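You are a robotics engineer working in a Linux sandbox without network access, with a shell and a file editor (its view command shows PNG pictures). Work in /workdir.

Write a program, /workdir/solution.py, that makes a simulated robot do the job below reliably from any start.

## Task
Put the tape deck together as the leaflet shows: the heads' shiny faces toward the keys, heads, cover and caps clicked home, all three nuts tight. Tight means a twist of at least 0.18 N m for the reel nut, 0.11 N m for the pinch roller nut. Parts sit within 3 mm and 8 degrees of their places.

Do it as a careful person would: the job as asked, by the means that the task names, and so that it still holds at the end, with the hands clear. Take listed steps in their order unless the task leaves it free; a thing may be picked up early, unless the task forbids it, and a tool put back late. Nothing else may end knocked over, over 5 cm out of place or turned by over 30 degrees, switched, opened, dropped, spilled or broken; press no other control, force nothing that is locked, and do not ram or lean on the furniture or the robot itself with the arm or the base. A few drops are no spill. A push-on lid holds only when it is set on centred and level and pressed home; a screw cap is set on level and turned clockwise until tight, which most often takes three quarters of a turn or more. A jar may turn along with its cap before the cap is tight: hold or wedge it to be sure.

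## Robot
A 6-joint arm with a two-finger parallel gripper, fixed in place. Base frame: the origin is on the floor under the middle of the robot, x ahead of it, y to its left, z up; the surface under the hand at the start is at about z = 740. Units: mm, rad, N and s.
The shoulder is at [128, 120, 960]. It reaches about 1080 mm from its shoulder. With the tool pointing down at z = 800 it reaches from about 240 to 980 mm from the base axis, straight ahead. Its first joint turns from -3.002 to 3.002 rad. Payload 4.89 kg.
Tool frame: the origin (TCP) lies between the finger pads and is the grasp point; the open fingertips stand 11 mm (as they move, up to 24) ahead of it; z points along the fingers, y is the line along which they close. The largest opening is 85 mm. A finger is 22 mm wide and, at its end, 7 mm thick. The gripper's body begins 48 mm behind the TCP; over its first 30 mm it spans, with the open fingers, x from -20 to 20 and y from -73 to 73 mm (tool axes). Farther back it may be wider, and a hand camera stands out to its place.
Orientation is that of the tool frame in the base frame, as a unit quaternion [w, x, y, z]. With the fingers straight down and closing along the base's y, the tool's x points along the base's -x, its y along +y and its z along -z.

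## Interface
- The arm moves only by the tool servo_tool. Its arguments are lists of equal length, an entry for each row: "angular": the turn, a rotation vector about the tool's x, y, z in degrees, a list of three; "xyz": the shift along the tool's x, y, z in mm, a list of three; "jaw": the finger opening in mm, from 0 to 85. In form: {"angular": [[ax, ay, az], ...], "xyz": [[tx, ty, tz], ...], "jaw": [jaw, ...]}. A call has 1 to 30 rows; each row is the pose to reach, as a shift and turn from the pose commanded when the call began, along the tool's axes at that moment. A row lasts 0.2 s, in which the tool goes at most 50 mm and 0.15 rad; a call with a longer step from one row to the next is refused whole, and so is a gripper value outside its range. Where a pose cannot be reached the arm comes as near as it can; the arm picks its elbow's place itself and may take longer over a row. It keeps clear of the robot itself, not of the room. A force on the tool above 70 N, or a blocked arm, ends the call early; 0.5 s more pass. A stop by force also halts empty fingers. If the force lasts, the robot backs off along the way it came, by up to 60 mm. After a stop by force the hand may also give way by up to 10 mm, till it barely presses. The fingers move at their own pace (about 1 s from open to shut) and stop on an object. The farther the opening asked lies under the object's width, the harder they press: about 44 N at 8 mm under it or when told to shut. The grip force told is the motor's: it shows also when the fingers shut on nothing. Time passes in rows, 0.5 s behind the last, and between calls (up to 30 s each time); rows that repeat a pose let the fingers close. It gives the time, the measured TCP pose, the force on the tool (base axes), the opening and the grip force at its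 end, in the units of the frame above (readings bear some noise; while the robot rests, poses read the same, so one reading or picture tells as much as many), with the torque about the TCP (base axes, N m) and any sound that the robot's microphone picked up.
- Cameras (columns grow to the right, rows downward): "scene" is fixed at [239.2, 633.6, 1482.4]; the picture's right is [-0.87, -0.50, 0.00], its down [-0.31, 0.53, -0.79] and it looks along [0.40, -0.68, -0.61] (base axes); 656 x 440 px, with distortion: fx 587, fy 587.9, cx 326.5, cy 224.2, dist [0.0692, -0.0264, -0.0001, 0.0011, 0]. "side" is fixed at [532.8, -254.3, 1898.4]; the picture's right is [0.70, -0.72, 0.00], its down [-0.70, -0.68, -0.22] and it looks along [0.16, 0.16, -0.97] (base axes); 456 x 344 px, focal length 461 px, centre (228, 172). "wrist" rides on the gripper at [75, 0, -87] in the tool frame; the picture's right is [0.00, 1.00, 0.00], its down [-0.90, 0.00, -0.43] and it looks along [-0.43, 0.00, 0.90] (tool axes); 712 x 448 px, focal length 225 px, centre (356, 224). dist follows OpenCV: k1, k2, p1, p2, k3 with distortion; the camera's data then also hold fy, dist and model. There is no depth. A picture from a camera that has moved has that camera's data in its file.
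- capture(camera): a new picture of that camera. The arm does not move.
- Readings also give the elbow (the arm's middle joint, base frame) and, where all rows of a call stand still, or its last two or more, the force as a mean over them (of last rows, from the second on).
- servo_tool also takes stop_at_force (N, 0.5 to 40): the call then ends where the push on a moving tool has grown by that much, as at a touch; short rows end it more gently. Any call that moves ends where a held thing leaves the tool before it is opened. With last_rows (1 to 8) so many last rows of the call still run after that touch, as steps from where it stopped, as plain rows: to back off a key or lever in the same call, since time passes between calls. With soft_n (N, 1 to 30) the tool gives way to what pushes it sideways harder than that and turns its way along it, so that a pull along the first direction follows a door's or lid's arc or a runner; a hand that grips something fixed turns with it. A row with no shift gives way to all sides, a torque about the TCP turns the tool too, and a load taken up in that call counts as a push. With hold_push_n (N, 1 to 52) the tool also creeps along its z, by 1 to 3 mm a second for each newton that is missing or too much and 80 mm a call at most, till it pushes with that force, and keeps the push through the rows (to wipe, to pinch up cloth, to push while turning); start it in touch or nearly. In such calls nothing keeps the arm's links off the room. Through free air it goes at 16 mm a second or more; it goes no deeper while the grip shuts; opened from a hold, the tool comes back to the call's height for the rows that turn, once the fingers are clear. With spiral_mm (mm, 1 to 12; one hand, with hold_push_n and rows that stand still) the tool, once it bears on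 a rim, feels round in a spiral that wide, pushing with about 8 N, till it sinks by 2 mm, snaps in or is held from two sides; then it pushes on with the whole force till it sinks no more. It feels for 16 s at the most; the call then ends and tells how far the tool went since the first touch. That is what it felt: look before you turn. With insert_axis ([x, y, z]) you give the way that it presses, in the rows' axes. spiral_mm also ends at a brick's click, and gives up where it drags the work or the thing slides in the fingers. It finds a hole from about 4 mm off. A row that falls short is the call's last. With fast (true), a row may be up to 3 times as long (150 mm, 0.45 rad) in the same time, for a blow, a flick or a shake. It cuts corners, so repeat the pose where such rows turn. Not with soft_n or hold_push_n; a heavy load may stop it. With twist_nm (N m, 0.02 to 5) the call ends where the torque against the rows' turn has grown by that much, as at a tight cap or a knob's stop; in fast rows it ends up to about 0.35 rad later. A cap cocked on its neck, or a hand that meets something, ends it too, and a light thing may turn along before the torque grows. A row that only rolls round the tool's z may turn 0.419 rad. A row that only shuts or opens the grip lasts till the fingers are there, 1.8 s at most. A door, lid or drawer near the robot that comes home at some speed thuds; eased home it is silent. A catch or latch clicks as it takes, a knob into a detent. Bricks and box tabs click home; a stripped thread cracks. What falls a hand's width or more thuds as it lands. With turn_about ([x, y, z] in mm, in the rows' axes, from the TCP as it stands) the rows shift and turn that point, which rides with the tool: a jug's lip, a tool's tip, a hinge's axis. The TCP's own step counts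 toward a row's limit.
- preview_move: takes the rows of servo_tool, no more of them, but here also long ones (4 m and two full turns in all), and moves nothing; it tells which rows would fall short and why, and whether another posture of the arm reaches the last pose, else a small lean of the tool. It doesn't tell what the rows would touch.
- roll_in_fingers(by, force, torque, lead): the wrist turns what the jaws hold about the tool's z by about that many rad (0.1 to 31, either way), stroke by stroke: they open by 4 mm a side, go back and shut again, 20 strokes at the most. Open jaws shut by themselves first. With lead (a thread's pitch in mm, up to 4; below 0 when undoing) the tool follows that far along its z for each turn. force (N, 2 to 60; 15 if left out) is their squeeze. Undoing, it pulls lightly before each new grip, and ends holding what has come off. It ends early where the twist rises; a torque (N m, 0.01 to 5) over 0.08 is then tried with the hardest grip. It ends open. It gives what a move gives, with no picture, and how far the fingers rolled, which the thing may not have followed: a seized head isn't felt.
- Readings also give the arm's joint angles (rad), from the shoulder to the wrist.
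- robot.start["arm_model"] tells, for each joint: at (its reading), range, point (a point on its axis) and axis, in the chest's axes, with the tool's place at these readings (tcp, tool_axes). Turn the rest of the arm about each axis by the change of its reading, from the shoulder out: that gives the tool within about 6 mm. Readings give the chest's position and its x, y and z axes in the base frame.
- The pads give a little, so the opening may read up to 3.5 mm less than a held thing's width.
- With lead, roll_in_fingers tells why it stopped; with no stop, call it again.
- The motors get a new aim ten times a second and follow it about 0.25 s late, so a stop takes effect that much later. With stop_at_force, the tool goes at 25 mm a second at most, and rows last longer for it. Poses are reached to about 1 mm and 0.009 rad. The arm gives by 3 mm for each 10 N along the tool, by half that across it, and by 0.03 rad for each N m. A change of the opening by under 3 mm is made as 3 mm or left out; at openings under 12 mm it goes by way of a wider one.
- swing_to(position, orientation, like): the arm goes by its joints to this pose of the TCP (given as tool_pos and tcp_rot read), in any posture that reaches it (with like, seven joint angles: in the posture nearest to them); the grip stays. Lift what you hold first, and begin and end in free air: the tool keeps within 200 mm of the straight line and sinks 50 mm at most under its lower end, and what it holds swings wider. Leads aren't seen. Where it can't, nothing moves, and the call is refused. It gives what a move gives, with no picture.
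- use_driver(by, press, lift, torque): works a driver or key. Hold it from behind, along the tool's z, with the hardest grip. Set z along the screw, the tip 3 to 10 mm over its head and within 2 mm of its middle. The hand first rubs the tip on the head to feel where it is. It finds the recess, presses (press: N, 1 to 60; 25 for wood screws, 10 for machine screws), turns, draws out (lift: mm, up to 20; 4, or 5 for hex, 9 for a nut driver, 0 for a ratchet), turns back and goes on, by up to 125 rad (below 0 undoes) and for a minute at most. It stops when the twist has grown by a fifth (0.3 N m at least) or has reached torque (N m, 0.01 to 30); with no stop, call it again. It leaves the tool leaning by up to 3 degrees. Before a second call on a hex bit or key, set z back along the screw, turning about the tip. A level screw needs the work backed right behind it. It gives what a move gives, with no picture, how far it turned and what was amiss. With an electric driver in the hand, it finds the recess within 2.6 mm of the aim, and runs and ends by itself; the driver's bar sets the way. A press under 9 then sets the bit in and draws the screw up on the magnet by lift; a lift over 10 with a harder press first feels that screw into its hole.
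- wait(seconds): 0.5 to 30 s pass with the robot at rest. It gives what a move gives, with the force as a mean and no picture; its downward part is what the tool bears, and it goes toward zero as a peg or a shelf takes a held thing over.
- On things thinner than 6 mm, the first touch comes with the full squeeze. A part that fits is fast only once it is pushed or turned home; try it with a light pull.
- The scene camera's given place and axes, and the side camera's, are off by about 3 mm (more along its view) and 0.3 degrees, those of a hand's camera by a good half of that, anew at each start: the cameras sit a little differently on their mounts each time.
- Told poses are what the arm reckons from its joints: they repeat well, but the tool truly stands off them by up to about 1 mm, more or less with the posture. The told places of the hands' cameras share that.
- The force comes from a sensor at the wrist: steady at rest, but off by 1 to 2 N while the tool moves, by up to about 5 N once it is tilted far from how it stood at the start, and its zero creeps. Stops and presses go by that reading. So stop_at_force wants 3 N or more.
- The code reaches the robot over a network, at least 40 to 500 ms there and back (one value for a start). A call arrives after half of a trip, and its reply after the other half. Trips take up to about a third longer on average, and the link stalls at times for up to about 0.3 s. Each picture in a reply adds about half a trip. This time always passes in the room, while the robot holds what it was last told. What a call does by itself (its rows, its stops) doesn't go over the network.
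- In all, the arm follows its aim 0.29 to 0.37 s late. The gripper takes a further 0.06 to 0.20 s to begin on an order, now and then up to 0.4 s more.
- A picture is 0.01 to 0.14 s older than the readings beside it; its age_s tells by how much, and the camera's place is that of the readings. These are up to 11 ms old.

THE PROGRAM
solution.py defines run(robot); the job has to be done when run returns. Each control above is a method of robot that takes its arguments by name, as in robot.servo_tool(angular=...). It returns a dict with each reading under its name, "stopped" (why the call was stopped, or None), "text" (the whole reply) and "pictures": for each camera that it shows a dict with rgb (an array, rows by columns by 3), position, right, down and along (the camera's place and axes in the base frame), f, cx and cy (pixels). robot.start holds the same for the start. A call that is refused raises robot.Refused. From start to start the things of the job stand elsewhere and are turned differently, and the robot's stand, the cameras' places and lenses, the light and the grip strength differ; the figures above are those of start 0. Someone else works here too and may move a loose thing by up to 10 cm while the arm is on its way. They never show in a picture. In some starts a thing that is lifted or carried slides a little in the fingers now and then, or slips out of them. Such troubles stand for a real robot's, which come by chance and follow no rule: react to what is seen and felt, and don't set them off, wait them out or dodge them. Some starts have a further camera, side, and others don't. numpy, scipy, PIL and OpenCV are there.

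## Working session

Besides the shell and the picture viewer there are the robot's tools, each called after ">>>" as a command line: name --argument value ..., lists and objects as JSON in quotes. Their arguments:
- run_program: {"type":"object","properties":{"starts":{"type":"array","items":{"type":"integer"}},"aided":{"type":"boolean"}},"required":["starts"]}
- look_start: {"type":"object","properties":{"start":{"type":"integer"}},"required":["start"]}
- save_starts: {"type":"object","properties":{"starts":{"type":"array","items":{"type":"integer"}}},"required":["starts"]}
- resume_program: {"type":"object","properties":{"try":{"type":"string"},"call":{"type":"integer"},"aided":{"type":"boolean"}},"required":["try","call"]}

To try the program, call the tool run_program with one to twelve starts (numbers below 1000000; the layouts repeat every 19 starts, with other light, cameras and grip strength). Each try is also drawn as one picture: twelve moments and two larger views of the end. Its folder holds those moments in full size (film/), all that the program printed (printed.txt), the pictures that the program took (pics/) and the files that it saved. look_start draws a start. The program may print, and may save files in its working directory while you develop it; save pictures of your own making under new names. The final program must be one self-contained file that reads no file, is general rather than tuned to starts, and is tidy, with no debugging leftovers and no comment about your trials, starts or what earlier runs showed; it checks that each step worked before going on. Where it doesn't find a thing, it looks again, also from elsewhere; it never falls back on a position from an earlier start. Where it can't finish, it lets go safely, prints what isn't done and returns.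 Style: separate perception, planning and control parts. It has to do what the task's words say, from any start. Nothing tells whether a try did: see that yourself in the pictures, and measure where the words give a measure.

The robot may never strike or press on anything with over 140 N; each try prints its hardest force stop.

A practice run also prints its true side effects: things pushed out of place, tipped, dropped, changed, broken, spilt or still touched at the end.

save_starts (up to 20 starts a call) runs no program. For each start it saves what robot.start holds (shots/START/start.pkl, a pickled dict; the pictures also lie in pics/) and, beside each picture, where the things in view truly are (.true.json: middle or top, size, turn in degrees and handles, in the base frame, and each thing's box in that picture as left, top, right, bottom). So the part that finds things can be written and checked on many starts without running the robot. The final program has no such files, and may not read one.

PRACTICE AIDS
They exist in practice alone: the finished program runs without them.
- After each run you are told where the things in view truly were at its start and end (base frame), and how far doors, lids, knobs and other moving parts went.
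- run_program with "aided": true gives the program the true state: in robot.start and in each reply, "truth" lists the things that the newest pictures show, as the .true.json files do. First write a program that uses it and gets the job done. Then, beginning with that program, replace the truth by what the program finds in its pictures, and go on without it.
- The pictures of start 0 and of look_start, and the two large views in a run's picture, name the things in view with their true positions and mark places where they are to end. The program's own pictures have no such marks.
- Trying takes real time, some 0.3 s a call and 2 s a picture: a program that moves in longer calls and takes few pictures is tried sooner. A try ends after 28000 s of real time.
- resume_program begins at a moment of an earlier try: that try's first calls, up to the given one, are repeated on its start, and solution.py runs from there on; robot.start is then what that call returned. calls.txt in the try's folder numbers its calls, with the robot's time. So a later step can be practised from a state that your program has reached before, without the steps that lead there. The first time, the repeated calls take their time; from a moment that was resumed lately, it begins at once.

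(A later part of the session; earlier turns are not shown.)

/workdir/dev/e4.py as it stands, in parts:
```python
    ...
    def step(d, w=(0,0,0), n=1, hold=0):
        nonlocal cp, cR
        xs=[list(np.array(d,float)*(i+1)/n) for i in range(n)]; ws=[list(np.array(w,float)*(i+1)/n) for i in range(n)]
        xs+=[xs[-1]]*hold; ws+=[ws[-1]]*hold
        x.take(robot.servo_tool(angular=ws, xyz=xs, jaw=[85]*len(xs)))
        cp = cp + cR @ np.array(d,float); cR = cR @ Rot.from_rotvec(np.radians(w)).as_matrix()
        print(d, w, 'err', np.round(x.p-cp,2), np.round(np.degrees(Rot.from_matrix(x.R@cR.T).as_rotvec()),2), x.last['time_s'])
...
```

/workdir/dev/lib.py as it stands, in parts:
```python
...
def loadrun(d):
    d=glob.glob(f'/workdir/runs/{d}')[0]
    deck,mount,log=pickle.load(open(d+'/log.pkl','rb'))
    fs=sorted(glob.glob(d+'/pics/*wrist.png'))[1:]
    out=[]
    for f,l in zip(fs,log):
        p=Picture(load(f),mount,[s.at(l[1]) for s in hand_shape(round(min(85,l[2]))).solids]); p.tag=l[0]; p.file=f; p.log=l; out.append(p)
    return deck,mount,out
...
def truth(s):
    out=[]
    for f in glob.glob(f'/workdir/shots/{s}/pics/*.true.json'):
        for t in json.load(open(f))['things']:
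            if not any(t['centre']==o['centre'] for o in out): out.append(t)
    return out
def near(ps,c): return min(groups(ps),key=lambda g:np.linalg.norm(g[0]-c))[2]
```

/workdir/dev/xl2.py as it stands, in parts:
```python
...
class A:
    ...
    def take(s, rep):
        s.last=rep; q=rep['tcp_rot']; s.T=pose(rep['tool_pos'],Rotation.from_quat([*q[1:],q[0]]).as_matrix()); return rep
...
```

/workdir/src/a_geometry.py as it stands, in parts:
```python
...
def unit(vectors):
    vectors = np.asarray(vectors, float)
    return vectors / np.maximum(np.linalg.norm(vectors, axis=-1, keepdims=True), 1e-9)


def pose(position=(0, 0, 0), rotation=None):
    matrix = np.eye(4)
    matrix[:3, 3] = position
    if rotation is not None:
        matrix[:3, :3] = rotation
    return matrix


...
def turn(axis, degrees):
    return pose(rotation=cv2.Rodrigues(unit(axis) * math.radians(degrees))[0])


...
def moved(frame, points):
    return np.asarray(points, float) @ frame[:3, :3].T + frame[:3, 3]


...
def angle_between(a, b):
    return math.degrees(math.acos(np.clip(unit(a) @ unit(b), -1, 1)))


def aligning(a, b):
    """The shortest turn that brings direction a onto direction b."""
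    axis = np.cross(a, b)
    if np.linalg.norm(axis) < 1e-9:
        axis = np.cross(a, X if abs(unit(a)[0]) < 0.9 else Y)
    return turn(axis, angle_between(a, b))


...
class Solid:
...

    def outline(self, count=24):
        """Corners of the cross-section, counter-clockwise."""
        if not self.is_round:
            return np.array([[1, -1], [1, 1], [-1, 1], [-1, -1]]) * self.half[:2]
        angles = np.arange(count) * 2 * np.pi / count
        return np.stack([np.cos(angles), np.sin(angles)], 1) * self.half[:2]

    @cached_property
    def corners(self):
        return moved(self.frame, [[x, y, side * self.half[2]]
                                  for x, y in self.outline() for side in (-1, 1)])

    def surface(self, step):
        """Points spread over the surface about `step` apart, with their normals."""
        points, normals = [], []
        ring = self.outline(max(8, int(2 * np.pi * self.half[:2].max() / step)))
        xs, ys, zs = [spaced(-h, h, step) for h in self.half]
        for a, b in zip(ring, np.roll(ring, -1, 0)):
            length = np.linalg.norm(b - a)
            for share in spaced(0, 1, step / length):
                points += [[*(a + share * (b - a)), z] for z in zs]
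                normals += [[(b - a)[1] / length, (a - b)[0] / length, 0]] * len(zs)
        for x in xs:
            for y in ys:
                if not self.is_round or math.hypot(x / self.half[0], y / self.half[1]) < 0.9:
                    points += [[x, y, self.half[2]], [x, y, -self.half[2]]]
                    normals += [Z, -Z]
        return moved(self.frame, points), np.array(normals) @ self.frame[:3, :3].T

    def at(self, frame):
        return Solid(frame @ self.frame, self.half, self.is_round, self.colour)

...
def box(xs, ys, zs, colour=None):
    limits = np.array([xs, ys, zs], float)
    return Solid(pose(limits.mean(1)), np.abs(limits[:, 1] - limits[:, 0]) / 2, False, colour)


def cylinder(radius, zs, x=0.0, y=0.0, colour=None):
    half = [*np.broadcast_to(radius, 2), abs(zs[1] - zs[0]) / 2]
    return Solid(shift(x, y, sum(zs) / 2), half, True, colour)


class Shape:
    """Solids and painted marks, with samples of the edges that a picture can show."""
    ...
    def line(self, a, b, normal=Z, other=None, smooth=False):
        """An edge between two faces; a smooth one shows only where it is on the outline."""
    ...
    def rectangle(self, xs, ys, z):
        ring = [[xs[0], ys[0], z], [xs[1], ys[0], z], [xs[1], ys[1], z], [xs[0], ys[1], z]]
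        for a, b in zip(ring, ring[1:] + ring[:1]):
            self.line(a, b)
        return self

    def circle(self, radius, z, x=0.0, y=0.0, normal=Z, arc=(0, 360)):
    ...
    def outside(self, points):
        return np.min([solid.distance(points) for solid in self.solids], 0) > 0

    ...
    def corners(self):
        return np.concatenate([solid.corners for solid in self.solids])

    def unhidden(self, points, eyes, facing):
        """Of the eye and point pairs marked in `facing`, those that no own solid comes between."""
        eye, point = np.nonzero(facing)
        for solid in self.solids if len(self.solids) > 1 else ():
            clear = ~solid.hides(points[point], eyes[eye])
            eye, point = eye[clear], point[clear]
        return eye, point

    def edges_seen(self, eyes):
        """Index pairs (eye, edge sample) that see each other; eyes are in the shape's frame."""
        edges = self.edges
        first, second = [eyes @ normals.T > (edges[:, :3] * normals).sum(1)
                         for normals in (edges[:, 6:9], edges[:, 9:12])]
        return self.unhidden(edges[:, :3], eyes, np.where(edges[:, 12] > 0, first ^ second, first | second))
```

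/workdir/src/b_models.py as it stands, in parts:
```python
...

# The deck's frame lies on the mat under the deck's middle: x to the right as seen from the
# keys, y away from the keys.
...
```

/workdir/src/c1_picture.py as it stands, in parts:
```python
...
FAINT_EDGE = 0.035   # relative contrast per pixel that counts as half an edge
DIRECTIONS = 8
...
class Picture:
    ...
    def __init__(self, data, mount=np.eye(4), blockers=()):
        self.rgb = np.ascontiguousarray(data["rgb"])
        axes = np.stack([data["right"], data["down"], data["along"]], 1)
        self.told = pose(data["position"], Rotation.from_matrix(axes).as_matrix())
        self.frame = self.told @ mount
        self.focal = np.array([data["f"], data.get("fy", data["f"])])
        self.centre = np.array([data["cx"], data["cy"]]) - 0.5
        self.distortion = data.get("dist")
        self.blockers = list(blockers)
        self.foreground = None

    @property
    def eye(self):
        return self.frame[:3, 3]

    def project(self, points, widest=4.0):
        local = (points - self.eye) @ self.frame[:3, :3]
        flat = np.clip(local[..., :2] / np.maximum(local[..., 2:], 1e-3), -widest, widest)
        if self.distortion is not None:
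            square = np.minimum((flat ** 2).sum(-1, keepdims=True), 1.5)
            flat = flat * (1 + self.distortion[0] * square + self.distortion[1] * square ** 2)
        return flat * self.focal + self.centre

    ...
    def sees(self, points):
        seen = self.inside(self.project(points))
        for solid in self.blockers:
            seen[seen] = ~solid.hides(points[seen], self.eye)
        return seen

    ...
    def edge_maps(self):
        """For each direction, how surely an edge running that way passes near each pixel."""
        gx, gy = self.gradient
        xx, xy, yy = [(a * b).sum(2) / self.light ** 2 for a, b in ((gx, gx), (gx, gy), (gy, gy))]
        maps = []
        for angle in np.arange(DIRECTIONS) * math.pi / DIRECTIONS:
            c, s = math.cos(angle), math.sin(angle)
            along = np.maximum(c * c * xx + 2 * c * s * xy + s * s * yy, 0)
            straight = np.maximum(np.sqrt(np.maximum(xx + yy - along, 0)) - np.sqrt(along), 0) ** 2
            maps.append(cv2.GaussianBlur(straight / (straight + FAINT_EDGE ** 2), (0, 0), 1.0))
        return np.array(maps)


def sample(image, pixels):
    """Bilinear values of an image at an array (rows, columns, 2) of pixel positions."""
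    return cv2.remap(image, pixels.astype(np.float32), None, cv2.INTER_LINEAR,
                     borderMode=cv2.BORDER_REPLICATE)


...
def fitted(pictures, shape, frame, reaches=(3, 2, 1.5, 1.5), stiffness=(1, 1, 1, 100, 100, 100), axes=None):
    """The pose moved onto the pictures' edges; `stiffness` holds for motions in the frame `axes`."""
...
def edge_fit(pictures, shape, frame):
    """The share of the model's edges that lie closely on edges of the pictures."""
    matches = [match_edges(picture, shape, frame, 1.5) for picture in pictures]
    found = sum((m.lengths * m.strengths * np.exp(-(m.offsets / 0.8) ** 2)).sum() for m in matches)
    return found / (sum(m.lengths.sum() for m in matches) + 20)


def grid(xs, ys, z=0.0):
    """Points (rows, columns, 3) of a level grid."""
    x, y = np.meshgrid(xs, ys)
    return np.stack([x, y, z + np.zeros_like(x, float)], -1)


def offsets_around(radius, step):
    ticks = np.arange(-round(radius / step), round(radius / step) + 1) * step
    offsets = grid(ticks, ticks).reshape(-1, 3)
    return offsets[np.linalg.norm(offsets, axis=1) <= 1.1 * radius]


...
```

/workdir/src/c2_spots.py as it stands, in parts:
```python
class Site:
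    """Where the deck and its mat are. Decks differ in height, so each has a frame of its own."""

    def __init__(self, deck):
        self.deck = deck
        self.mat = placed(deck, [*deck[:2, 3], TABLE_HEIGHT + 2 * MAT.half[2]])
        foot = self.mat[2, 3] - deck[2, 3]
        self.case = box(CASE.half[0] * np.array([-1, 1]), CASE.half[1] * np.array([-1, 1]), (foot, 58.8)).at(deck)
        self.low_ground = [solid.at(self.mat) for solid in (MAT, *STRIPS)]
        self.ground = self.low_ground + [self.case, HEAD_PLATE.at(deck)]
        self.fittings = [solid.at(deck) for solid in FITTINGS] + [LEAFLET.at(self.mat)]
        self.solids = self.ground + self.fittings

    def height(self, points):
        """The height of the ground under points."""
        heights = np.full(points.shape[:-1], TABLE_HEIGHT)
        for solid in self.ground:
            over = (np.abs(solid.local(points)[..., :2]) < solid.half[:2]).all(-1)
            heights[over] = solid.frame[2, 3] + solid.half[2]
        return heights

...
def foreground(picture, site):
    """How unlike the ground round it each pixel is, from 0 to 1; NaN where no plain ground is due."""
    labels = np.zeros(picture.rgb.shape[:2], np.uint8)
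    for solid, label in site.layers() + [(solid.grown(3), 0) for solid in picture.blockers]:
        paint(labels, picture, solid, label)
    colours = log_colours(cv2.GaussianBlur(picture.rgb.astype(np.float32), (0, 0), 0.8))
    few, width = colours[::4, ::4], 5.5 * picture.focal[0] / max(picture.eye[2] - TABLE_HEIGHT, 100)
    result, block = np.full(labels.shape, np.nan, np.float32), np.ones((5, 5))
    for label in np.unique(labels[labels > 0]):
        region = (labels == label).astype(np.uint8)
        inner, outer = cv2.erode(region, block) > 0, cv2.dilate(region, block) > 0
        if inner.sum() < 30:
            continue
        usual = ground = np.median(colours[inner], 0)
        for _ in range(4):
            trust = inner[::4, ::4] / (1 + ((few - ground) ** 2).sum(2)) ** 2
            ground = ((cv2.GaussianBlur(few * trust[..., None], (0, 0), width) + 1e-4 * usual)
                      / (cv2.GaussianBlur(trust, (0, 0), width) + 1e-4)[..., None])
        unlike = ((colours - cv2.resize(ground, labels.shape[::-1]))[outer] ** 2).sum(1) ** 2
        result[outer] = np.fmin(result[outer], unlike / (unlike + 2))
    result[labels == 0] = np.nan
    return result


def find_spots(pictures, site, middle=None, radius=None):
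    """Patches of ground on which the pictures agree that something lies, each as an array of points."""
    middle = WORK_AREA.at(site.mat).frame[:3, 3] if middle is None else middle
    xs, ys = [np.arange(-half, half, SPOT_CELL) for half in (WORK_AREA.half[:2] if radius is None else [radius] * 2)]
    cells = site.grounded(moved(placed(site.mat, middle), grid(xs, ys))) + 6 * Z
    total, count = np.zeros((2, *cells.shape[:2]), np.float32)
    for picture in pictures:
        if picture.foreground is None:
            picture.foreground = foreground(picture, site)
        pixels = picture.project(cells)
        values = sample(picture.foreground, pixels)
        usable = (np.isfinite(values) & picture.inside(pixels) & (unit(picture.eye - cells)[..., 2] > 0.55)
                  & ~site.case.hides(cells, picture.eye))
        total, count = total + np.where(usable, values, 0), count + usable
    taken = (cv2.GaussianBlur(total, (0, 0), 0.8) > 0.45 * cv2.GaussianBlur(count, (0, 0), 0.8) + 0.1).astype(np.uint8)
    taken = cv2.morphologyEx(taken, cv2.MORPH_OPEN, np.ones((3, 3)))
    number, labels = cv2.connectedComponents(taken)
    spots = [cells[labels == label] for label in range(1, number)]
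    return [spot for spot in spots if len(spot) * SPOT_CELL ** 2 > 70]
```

View /tmp/a.png

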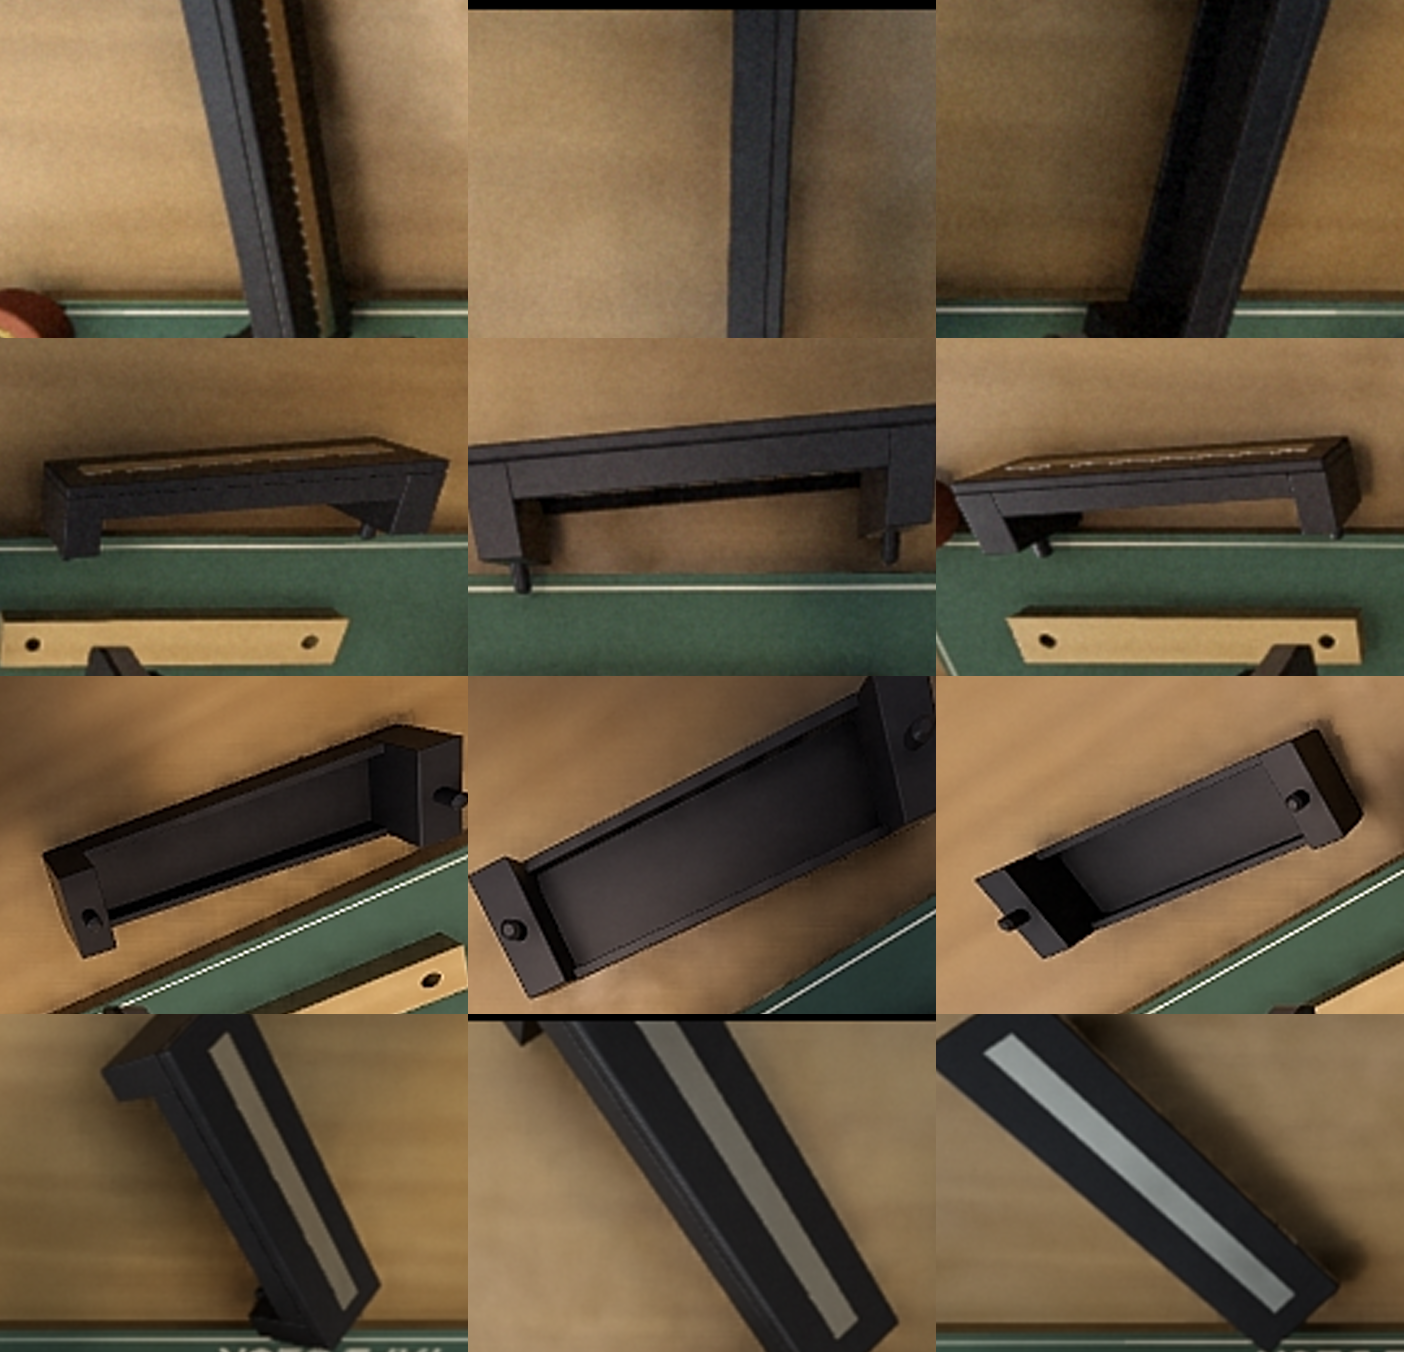

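```bash
cd /workdir; cat > src/b2_parts.py <<'E'


@dataclass(eq=False)
class Kind:
    """A kind of part. Its frame lies in the middle of its body, z up as it sits on the deck."""
    name: str
    draw: object        # makes its Shape for a given spacing of the samples
    rests: list         # the directions that can point up when it lies on level ground
    period: float       # the turn about its z after which it looks the same; 0 if it is round
    count: int = 1

    @cached_property
    def radius(self):
        return float(np.linalg.norm(self.draw(10.0).corners, axis=1).max())

    @cached_property
    def shape(self):
        return self.draw(1.5 if self.radius < 35 else 2.5)

    @cached_property
    def rough(self):
        return self.draw(3.5 if self.radius < 22 else 7.0)

    @cached_property
    def points(self):
        """Points on its edges and corners, for contact with other things."""
        return np.r_[self.rough.edges[:, :3], self.rough.corners]


def roller(diameter, height, bore, colour, hub=None):
    def draw(step):
        solids = [cylinder(diameter / 2 - 0.3, (-height / 2, height / 2), colour=colour)]
        core = cylinder(hub or bore, (-height / 2 - 0.1, height / 2 + 0.1), colour=BRASS if hub else None)
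        shape = Shape(solids, step, hidden=[core])
        for side in (-1, 1):
            for radius in {bore, hub or bore}:
                shape.circle(radius, side * (height / 2 + 0.1), normal=side * Z)
        return shape
    return draw


def draw_cap(step):
    return Shape([cylinder(8.6, (-6, 5.4), colour=BLACK)], step).circle(3.1, -6, normal=-Z)


def head(colour):
    def draw(step):
        pins = [cylinder(1.5, (-17, -9), x, colour=BRASS) for x in (-4.5, 4.5)]
        face = cylinder((7.9, 6), (-8.9, 8.9), 0, -3, colour=SHINY)
        shape = Shape([box((-8, 8), (-3, 9), (-9, 9), colour), face, *pins], step)
        for side in (-1, 1):
            shape.line((side * 8, -3, -9), (side * 8, -3, 9), side * X)
            shape.line((-8, -3, side * 9), (8, -3, side * 9), side * Z)
            shape.line((side * 2.8, -9, -4.1), (side * 2.8, -9, 4.1), -Y)
            shape.line((-2.8, -9, side * 4.1), (2.8, -9, side * 4.1), -Y)
        return shape
    return draw


def draw_cover(step):
    solids = [box((-47, 47), (-16, 16), (0.5, 12.5), BLACK)]
    for side in (-1, 1):
        solids += [box((side * 47, side * 59), (-16, 16), (-12.5, 12.5), BLACK),
                   cylinder(2.5, (-20.5, -12.5), side * 53, colour=BLACK)]
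    stripe = box((-50.5, 50.5), (-4, 4), (12.5, 12.7), SHINY)
    return Shape(solids, step, hidden=[stripe]).rectangle((-50.5, 50.5), (-4, 4), 12.7)


def reel(colour):
    def draw(step):
        rim = [box((54, 63), (-10.5, 10.5), (-6, 6), colour).at(turn(Z, angle)) for angle in range(0, 360, 20)]
        shape = Shape([], step, hidden=[cylinder(26.8, (-6, 6), colour=colour),
                                        box((-16, 16), (-54, 54), (-5.9, 5.9), colour), *rim])
        for side in (-1, 1):
            z = side * 6.1
            shape.circle(63.3, z, normal=side * Z).circle(4.3, z, normal=side * Z)
            for middle in (0, 180):
                shape.circle(54, z, normal=side * Z, arc=(middle - 72, middle + 72))
                shape.circle(27, z, normal=side * Z, arc=(middle - 53, middle + 53))
            for x in (-16, 16):
                shape.line((x, 22, z), (x, 51, z), side * Z).line((x, -22, z), (x, -51, z), side * Z)
        return shape
    return draw


ON_PEGS = np.array([0, math.sin(0.51), math.cos(0.51)])
ERASE_HEAD, RECORD_HEAD, PLAYBACK_HEAD = [
    Kind(f"{name} head", head(colour), [X, -X, Y, -Y, -Z, Z], 360)
    for name, colour in (("erase", GREY), ("record", RED), ("playback", BLUE))]
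COVER = Kind("head cover", draw_cover, [Z, ON_PEGS, X, Y, -Z], 180)
SLEEVE = Kind("capstan sleeve", roller(14, 20, 3.1, BRASS), [Z, X], 0)
PINCH_ROLLER = Kind("pinch roller", roller(28, 13, 3.5, RED, hub=6.5), [Z, X], 0)
PINCH_NUT = Kind("pinch roller nut", roller(21, 13.5, 3.15, SHINY), [Z, X], 0)
GUIDE_ROLLER = Kind("guide roller", roller(24, 14, 3.6, SHINY), [Z, X], 0, count=2)
CAP = Kind("roller cap", draw_cap, [Z, X, -Z], 0, count=2)
PLATTER = Kind("reel platter", roller(54, 10, 4.4, BLACK), [Z], 0, count=2)
SUPPLY_REEL = Kind("supply reel", reel(BLUE), [Z], 180)
TAKE_UP_REEL = Kind("take-up reel", reel(GREY), [Z], 180)
REEL_NUT = Kind("reel nut", roller(28, 17, 4.2, BLACK), [Z, X], 0, count=2)
KINDS = [ERASE_HEAD, RECORD_HEAD, PLAYBACK_HEAD, COVER, SLEEVE, PINCH_ROLLER, PINCH_NUT, GUIDE_ROLLER,
         CAP, PLATTER, SUPPLY_REEL, TAKE_UP_REEL, REEL_NUT]
E
mv src/b_models.py src/b1_models.py
python - <<'E'
p='/workdir/src/b1_models.py'; s=open(p).read()
s=s.replace("# The deck's frame lies","BLACK, GREY, SHINY, RED, BLUE, BRASS = range(1, 7)\n\n# The deck's frame lies")
open(p,'w').write(s)
p='/workdir/src/a_geometry.py'; s=open(p).read()
a=s.index("    @cached_property\n    def faces(self):"); b=s.index("    @cached_property\n    def corners(self):\n        return np.concatenate")
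s=s[:a]+'''    @cached_property
    def faces(self):
        """Rows of point, normal, area and colour for samples on the coloured solids."""
        rows = []
        for solid in self.solids:
            if solid.colour:
                points, normals = solid.surface(1.2 * self.step)
                x, y, z = 2 * solid.half
                area = (math.pi / 4 if solid.is_round else 1) * 2 * (x * y + y * z + z * x) / len(points)
                rows.append(np.c_[points, normals, np.tile([area, solid.colour], (len(points), 1))])
        rows = np.concatenate(rows)
        return rows[self.outside(rows[:, :3] + 0.05 * rows[:, 3:6])]

'''+s[b:]
s+='''
    def faces_seen(self, eyes):
        """Index pairs (eye, face sample) that see each other."""
        points, normals = self.faces[:, :3], self.faces[:, 3:6]
        return self.unhidden(points, eyes, eyes @ normals.T > (points * normals).sum(1))
'''
open(p,'w').write(s)
E
cat > src/c3_parts.py <<'E'


def step_up(values, middle, width):
    return 1 / (1 + np.exp(np.clip((middle - values) / width, -30, 30)))


def colour_maps(picture, site):
    """For each colour, how far each pixel speaks for (1) or against (-1) a part of that colour."""
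    stands_out = np.nan_to_num(picture.foreground_of(site), nan=0.6)
    logs = np.log(cv2.GaussianBlur(picture.rgb.astype(np.float32), (0, 0), 0.6) / site.white + 0.05)
    warm, yellow, bright = logs[..., 0] - logs[..., 1], logs[..., 1] - logs[..., 2], logs.mean(2)
    plain = step_up(-np.abs(warm), -0.22, 0.05) * step_up(-np.abs(yellow), -0.28, 0.06)
    grey = plain * step_up(bright, -1.15, 0.15)
    likeness = {BLACK: step_up(-bright, 0.75, 0.12) * np.maximum(plain, step_up(-bright, 1.9, 0.15)),
                GREY: grey, SHINY: grey,
                RED: step_up(warm, 0.45, 0.07),
                BLUE: step_up(-warm - yellow, 0.4, 0.08),
                BRASS: step_up(yellow - 0.7 * np.abs(warm), 0.35, 0.08)}
    return np.array([2 * likeness[colour] * stands_out - 1 for colour in sorted(likeness)], np.float32)


def evidence(picture, site):
    """The picture's edge maps and colour maps in one stack."""
    if picture.evidence is None:
        picture.evidence = np.r_[picture.edge_maps - np.float32(0.2), colour_maps(picture, site)]
    return picture.evidence


def sample_evidence(picture, shape, rotations, centres):
    """The model's samples that the picture shows, for many poses: pose index, pixel, map and weight."""
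    eyes = np.einsum("oji,oj->oi", rotations, picture.eye - centres)

    def turned(index, vectors):
        return np.einsum("pij,pj->pi", rotations[index], vectors)

    edge_pose, index = shape.edges_seen(eyes)
    edge_points = centres[edge_pose] + turned(edge_pose, shape.edges[index, :3])
    along = picture.project(edge_points + turned(edge_pose, shape.edges[index, 3:6])) - picture.project(edge_points)
    directions = np.round(np.arctan2(along[:, 1], along[:, 0]) * DIRECTIONS / np.pi) % DIRECTIONS
    lengths = np.linalg.norm(shape.edges[index, 3:6], axis=1)

    face_pose, index = shape.faces_seen(eyes)
    faces = shape.faces[index]
    face_points, normals = centres[face_pose] + turned(face_pose, faces[:, :3]), turned(face_pose, faces[:, 3:6])
    areas = faces[:, 6] * (normals * unit(picture.eye - face_points)).sum(1)
    areas[np.isin(faces[:, 7], (SHINY, BRASS)) & (normals[:, 2] < 0.7)] *= 0.1   # metal mirrors the ground

    points = np.r_[edge_points, face_points]
    seen = picture.sees(points)
    return (np.r_[edge_pose, face_pose][seen], picture.project(points[seen]),
            np.r_[directions, DIRECTIONS - 1 + faces[:, 7]][seen].astype(int), np.r_[lengths, areas / 6][seen])


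def support(pictures, site, shape, rotations, positions):
    """How well the pictures bear out the model at positions (turns, places, 3) near each other."""
    centres, scores = positions.mean(1), np.zeros(positions.shape[:2])
    for picture in pictures:
        maps = evidence(picture, site)
        strides = np.array([1, maps.shape[2]])
        owners, pixels, layers, weights = sample_evidence(picture, shape, rotations, centres)
        starts = np.round(pixels).astype(int) @ strides + layers * maps[0].size
        shifts = np.round(picture.project(positions) - picture.project(centres)[:, None]).astype(int) @ strides
        for place, column in enumerate(shifts.T):
            values = maps.take(starts + column[owners], mode="clip")
            scores[:, place] += np.bincount(owners, weights * values, len(centres))
    return scores / len(pictures)


def resting_turns(kind, site, middle):
    """Orientations in which the part can lie there, and for each whether it leans on a step."""
    level = []
    for up in kind.rests:
        span = 360 if abs(up[2]) < 1 else max(kind.period, 1)
        level += [turn(Z, yaw) @ aligning(up, Z) for yaw in np.arange(0, span, min(20, 300 / kind.radius))]
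    leaning = []
    for downhill in (*site.mat[:3, :2].T, *-site.mat[:3, :2].T):
        heights = site.height(middle + np.linspace(-1, 1, 9)[:, None] * (kind.radius + 2) * downhill)
        if (np.diff(heights) < 0).any():
            for angle in (14, 27, 40) if kind.radius < 25 else (5, 10, 20):
                leaning += [turn(np.cross(Z, downhill), angle) @ frame for frame in level]
    return np.array(level + leaning)[:, :3, :3], np.arange(len(level) + len(leaning)) >= len(level)


def settled(kind, site, rotations, places):
    """Positions (turns, places, 3) at which the part, so turned, touches the ground."""
    points = np.einsum("oij,pj->opi", rotations, kind.points)
    lowest = np.argsort(points[..., 2], 1)[:, :len(kind.points) // 2:max(1, len(kind.points) // 100)]
    points = np.take_along_axis(points, lowest[..., None], 1)
    positions = np.tile(places, (len(rotations), 1, 1))
    for i, place in enumerate(places):
        positions[:, i, 2] = (site.height(points + place) - points[..., 2]).max(1)
    return positions


@dataclass(eq=False)
class Sighting:
    kind: Kind
    frame: np.ndarray
    score: float    # for weighing sightings against each other
    edges: float    # the share of its edges that were found
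    colour: float   # from -1 to 1

    @property
    def is_sure(self):
        return self.edges > 0.25 and self.colour > -0.1


def judged(pictures, site, kind, frame):
    edge_length, colour, area = 0.0, 0.0, 1e-6
    for picture in pictures:
        _, pixels, layers, weights = sample_evidence(picture, kind.shape, frame[None, :3, :3], frame[None, :3, 3])
        columns, rows = np.round(pixels).astype(int).T
        is_face = layers >= DIRECTIONS
        colour += (weights * evidence(picture, site)[layers, rows, columns])[is_face].sum()
        area, edge_length = area + weights[is_face].sum(), edge_length + weights[~is_face].sum()
    edges = edge_fit(pictures, kind.shape, frame)
    return Sighting(kind, frame, (colour + 1.5 * edge_length * (edges - 0.2)) / len(pictures), edges, colour / area)


def locate(pictures, site, kind, middle, radius=6.0):
    """The best pose for a part of this kind that lies within `radius` of `middle`."""
    rotations, leans = resting_turns(kind, site, middle)
    positions = settled(kind, site, rotations, middle + offsets_around(radius, 2.0))
    scores = support(pictures, site, kind.rough, rotations, positions)
    best_places, best_scores = scores.argmax(1), scores.max(1)
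    sightings = []
    for group in (np.nonzero(~leans)[0], np.nonzero(leans)[0]):
        for i in group[np.argsort(-best_scores[group])[:6]]:
            if best_scores[i] > 0.6 * best_scores.max():
                stiffness = (1, 1, 3, 300, 300, 100) if leans[i] else (1, 1, 20, 1e7, 1e7, 100)
                frame = fitted(pictures, kind.shape, pose(positions[i, best_places[i]], rotations[i]),
                               (4, 3, 2, 2, 1.5), stiffness, np.eye(4))
                sightings.append(judged(pictures, site, kind, frame))
                sightings[-1].score *= 0.94 if leans[i] else 1
    return max(sightings, key=lambda sighting: sighting.score, default=None)
E
python - <<'E'
p='/workdir/src/c1_picture.py'; s=open(p).read()
s=s.replace("        self.foreground = None\n","        self.foreground = self.evidence = None\n")
s=s.replace('''    @cached_property
    def gradient''','''    def foreground_of(self, site):
        if self.foreground is None:
            self.foreground = foreground(self, site)
        return self.foreground

    @cached_property
    def gradient''')
s=s.replace("maps.append(cv2.GaussianBlur(straight / (straight + FAINT_EDGE ** 2), (0, 0), 1.0))","maps.append(cv2.GaussianBlur(cv2.dilate(straight / (straight + FAINT_EDGE ** 2), cross), (0, 0), 1.0))")
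s=s.replace("        maps = []\n","        maps, cross = [], cv2.getStructuringElement(cv2.MORPH_CROSS, (3, 3))\n")
s+='''

def white_of(pictures, deck):
    """The colour of the deck's white top, by which the colour cast and the exposure are taken out."""
    points = moved(deck, grid(np.arange(-130, 131, 10), np.arange(-20, 111, 10), 59).reshape(-1, 3))
    colours = [sample(picture.rgb, picture.project(points)[None])[0][picture.sees(points)] for picture in pictures]
    return np.median(np.concatenate(colours), 0).astype(np.float32)
'''
open(p,'w').write(s)
p='/workdir/src/c2_spots.py'; s=open(p).read()
s=s.replace("""        if picture.foreground is None:
            picture.foreground = foreground(picture, site)
""","").replace("sample(picture.foreground, pixels)","sample(picture.foreground_of(site), pixels)")
s=s.replace("def __init__(self, deck):\n        self.deck = deck","def __init__(self, deck, white=None):\n        self.deck, self.white = deck, white")
open(p,'w').write(s)
E
cat >> dev/lib.py <<'E'
BY={k.name:k for k in KINDS}
def loadsite(d):
    deck,mount,ps=loadrun(d); site=Site(deck,white_of(ps[:4],deck))
    for p in ps: p.blockers.append(site.case)
    return site,ps
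E
python - <<'E'
p='/workdir/src/c2_spots.py'; s=open(p).read()
s=s.replace("for solid in picture.blockers]:","for solid in picture.blockers if solid is not site.case]:")
open(p,'w').write(s)
E
cat > dev/t6.py <<'E'
exec(open('/workdir/dev/lib.py').read())
out={}
for s in map(int,sys.argv[1:]):
    site,ps=loadsite(f'011_start{s}'); print(s,site.white)
    for t in truth(s):
        c=np.array(t['centre']); k=BY[t['name']]; pics=near(ps,c); t0=time.time()
        r=locate(pics,site,k,c,6)
        if r is None: print('  none',t['name']); continue
        off={'head':-4,'cover':-4}.get(k.name.split()[-1],0); d=moved(r.frame,[0,0,off])-c; tl=angle_between(r.frame[:3,2],Z)
        out[s,t['name'],tuple(c)]=r.frame
        if np.linalg.norm(d)>2.2 or abs(tl-t['tilt'])>5 or not r.is_sure or time.time()-t0>3: print('  ',t['name'],d,round(tl),t['tilt'],f'{r.score:.0f} {r.edges:.2f} {r.colour:.2f} {time.time()-t0:.1f}s')
pickle.dump(out,open(f'/tmp/loc{sys.argv[1]}.pkl','wb'))
E
export OMP_NUM_THREADS=1 OPENBLAS_NUM_THREADS=1; (time python dev/t6.py 0 1 2 3 4 7 > /tmp/o1 2>&1) 2>&1 | grep real & python dev/t6.py 8 9 11 13 15 17 > /tmp/o2 2>&1; wait; cat /tmp/o1 /tmp/o2
```

```text
real	1m30.851s
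0 [200. 190. 179.]
   head cover [-1.55  0.69  3.37] 6 0 202 0.44 -0.06 11.5s
1 [196. 188. 179.]
   reel platter [-0.01 -0.25 -2.92] 0 0 315 0.59 0.51 0.4s
   supply reel [ 1.17  0.47 -2.8 ] 0 0 1628 0.77 0.77 1.0s
   guide roller [ 0.35 -0.13 -3.1 ] 0 0 118 0.58 0.57 0.4s
   reel platter [ 0.2   0.4  -3.05] 0 0 226 0.59 0.23 0.4s
   take-up reel [ 1.6   1.11 -2.48] 0 0 1101 0.70 0.41 1.0s
   guide roller [ 0.35  0.22 -3.47] 0 0 138 0.68 0.51 0.4s
   capstan sleeve [ 0.05 -0.28 -2.68] 0 0 75 0.59 0.38 0.4s
   pinch roller [ 0.67  0.35 -2.49] 0 0 132 0.56 0.20 0.4s
   reel nut [ 1.71  0.92 -1.9 ] 0 0 104 0.47 0.28 0.4s
   reel nut [ 0.52 -0.25 -2.57] 26 30 123 0.47 0.56 0.5s
   roller cap [ 0.67 -0.44 -2.14] 0 0 66 0.55 0.28 0.5s
   erase head [ 0.47 -0.15 -2.64] 90 90 107 0.45 0.56 1.2s
   record head [-2.66  7.85 -2.01] 90 90 79 0.38 0.40 1.3s
   playback head [-0.34 -0.52 -2.43] 90 90 114 0.50 0.33 0.6s
   head cover [ 0.91  0.15 -3.36] 0 0 491 0.58 0.24 1.3s
2 [254. 252. 222.]
   take-up reel [1.25 1.07 0.19] 0 0 180 0.63 -0.31 0.7s
   guide roller [ 1.37  1.85 -0.12] 29 31 103 0.59 0.40 0.4s
   capstan sleeve [-6.01 -2.2  -3.73] 90 0 -21 0.07 -1.00 0.4s
   roller cap [-0.05  1.54  1.04] 7 0 47 0.38 0.49 0.6s
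   roller cap [ 1.79  1.29 -1.  ] 5 0 72 0.57 0.47 0.6s
   head cover [ 1.8   1.06 -0.44] 89 90 485 0.58 0.56 3.2s
3 [216. 201. 179.]
   supply reel [-0.54  1.74  1.8 ] 0 0 1203 0.77 0.40 1.0s
   reel platter [-0.62  1.09  1.84] 0 0 368 0.66 0.60 0.4s
   guide roller [0.02 1.33 1.95] 0 0 144 0.70 0.53 0.4s
   pinch roller [-0.81  1.44  2.37] 0 0 174 0.67 0.29 0.3s
   reel nut [0.03 0.82 2.53] 0 0 155 0.58 0.57 0.4s
   reel nut [-0.33  1.12  2.45] 0 0 122 0.57 0.20 0.4s
   erase head [-0.51  0.5   2.69] 66 65 122 0.59 0.26 1.1s
   playback head [-0.49  0.95  1.99] 90 90 129 0.57 0.31 0.7s
   head cover [-1.74 -0.05  3.84] 4 0 373 0.50 0.10 10.0s
4 [185. 178. 173.]
   guide roller [ 0.43 -0.54 -0.83] 34 35 54 0.51 -0.37 0.5s
   head cover [-0.22 -0.59 -1.47] 28 27 525 0.59 0.32 4.5s
7 [193. 176. 159.]
   supply reel [-1.05  0.18  2.51] 0 0 1402 0.82 0.58 0.9s
   pinch roller [0.63 1.02 1.89] 0 0 184 0.70 0.30 0.3s
   reel nut [-0.27  0.68  2.15] 0 0 149 0.54 0.54 0.2s
   head cover [0.02 0.46 1.72] 180 180 927 0.78 0.55 3.4sbash:  2726 Killed                     python dev/t6.py 8 9 11 13 15 17 > /tmp/o2 2>&1
```

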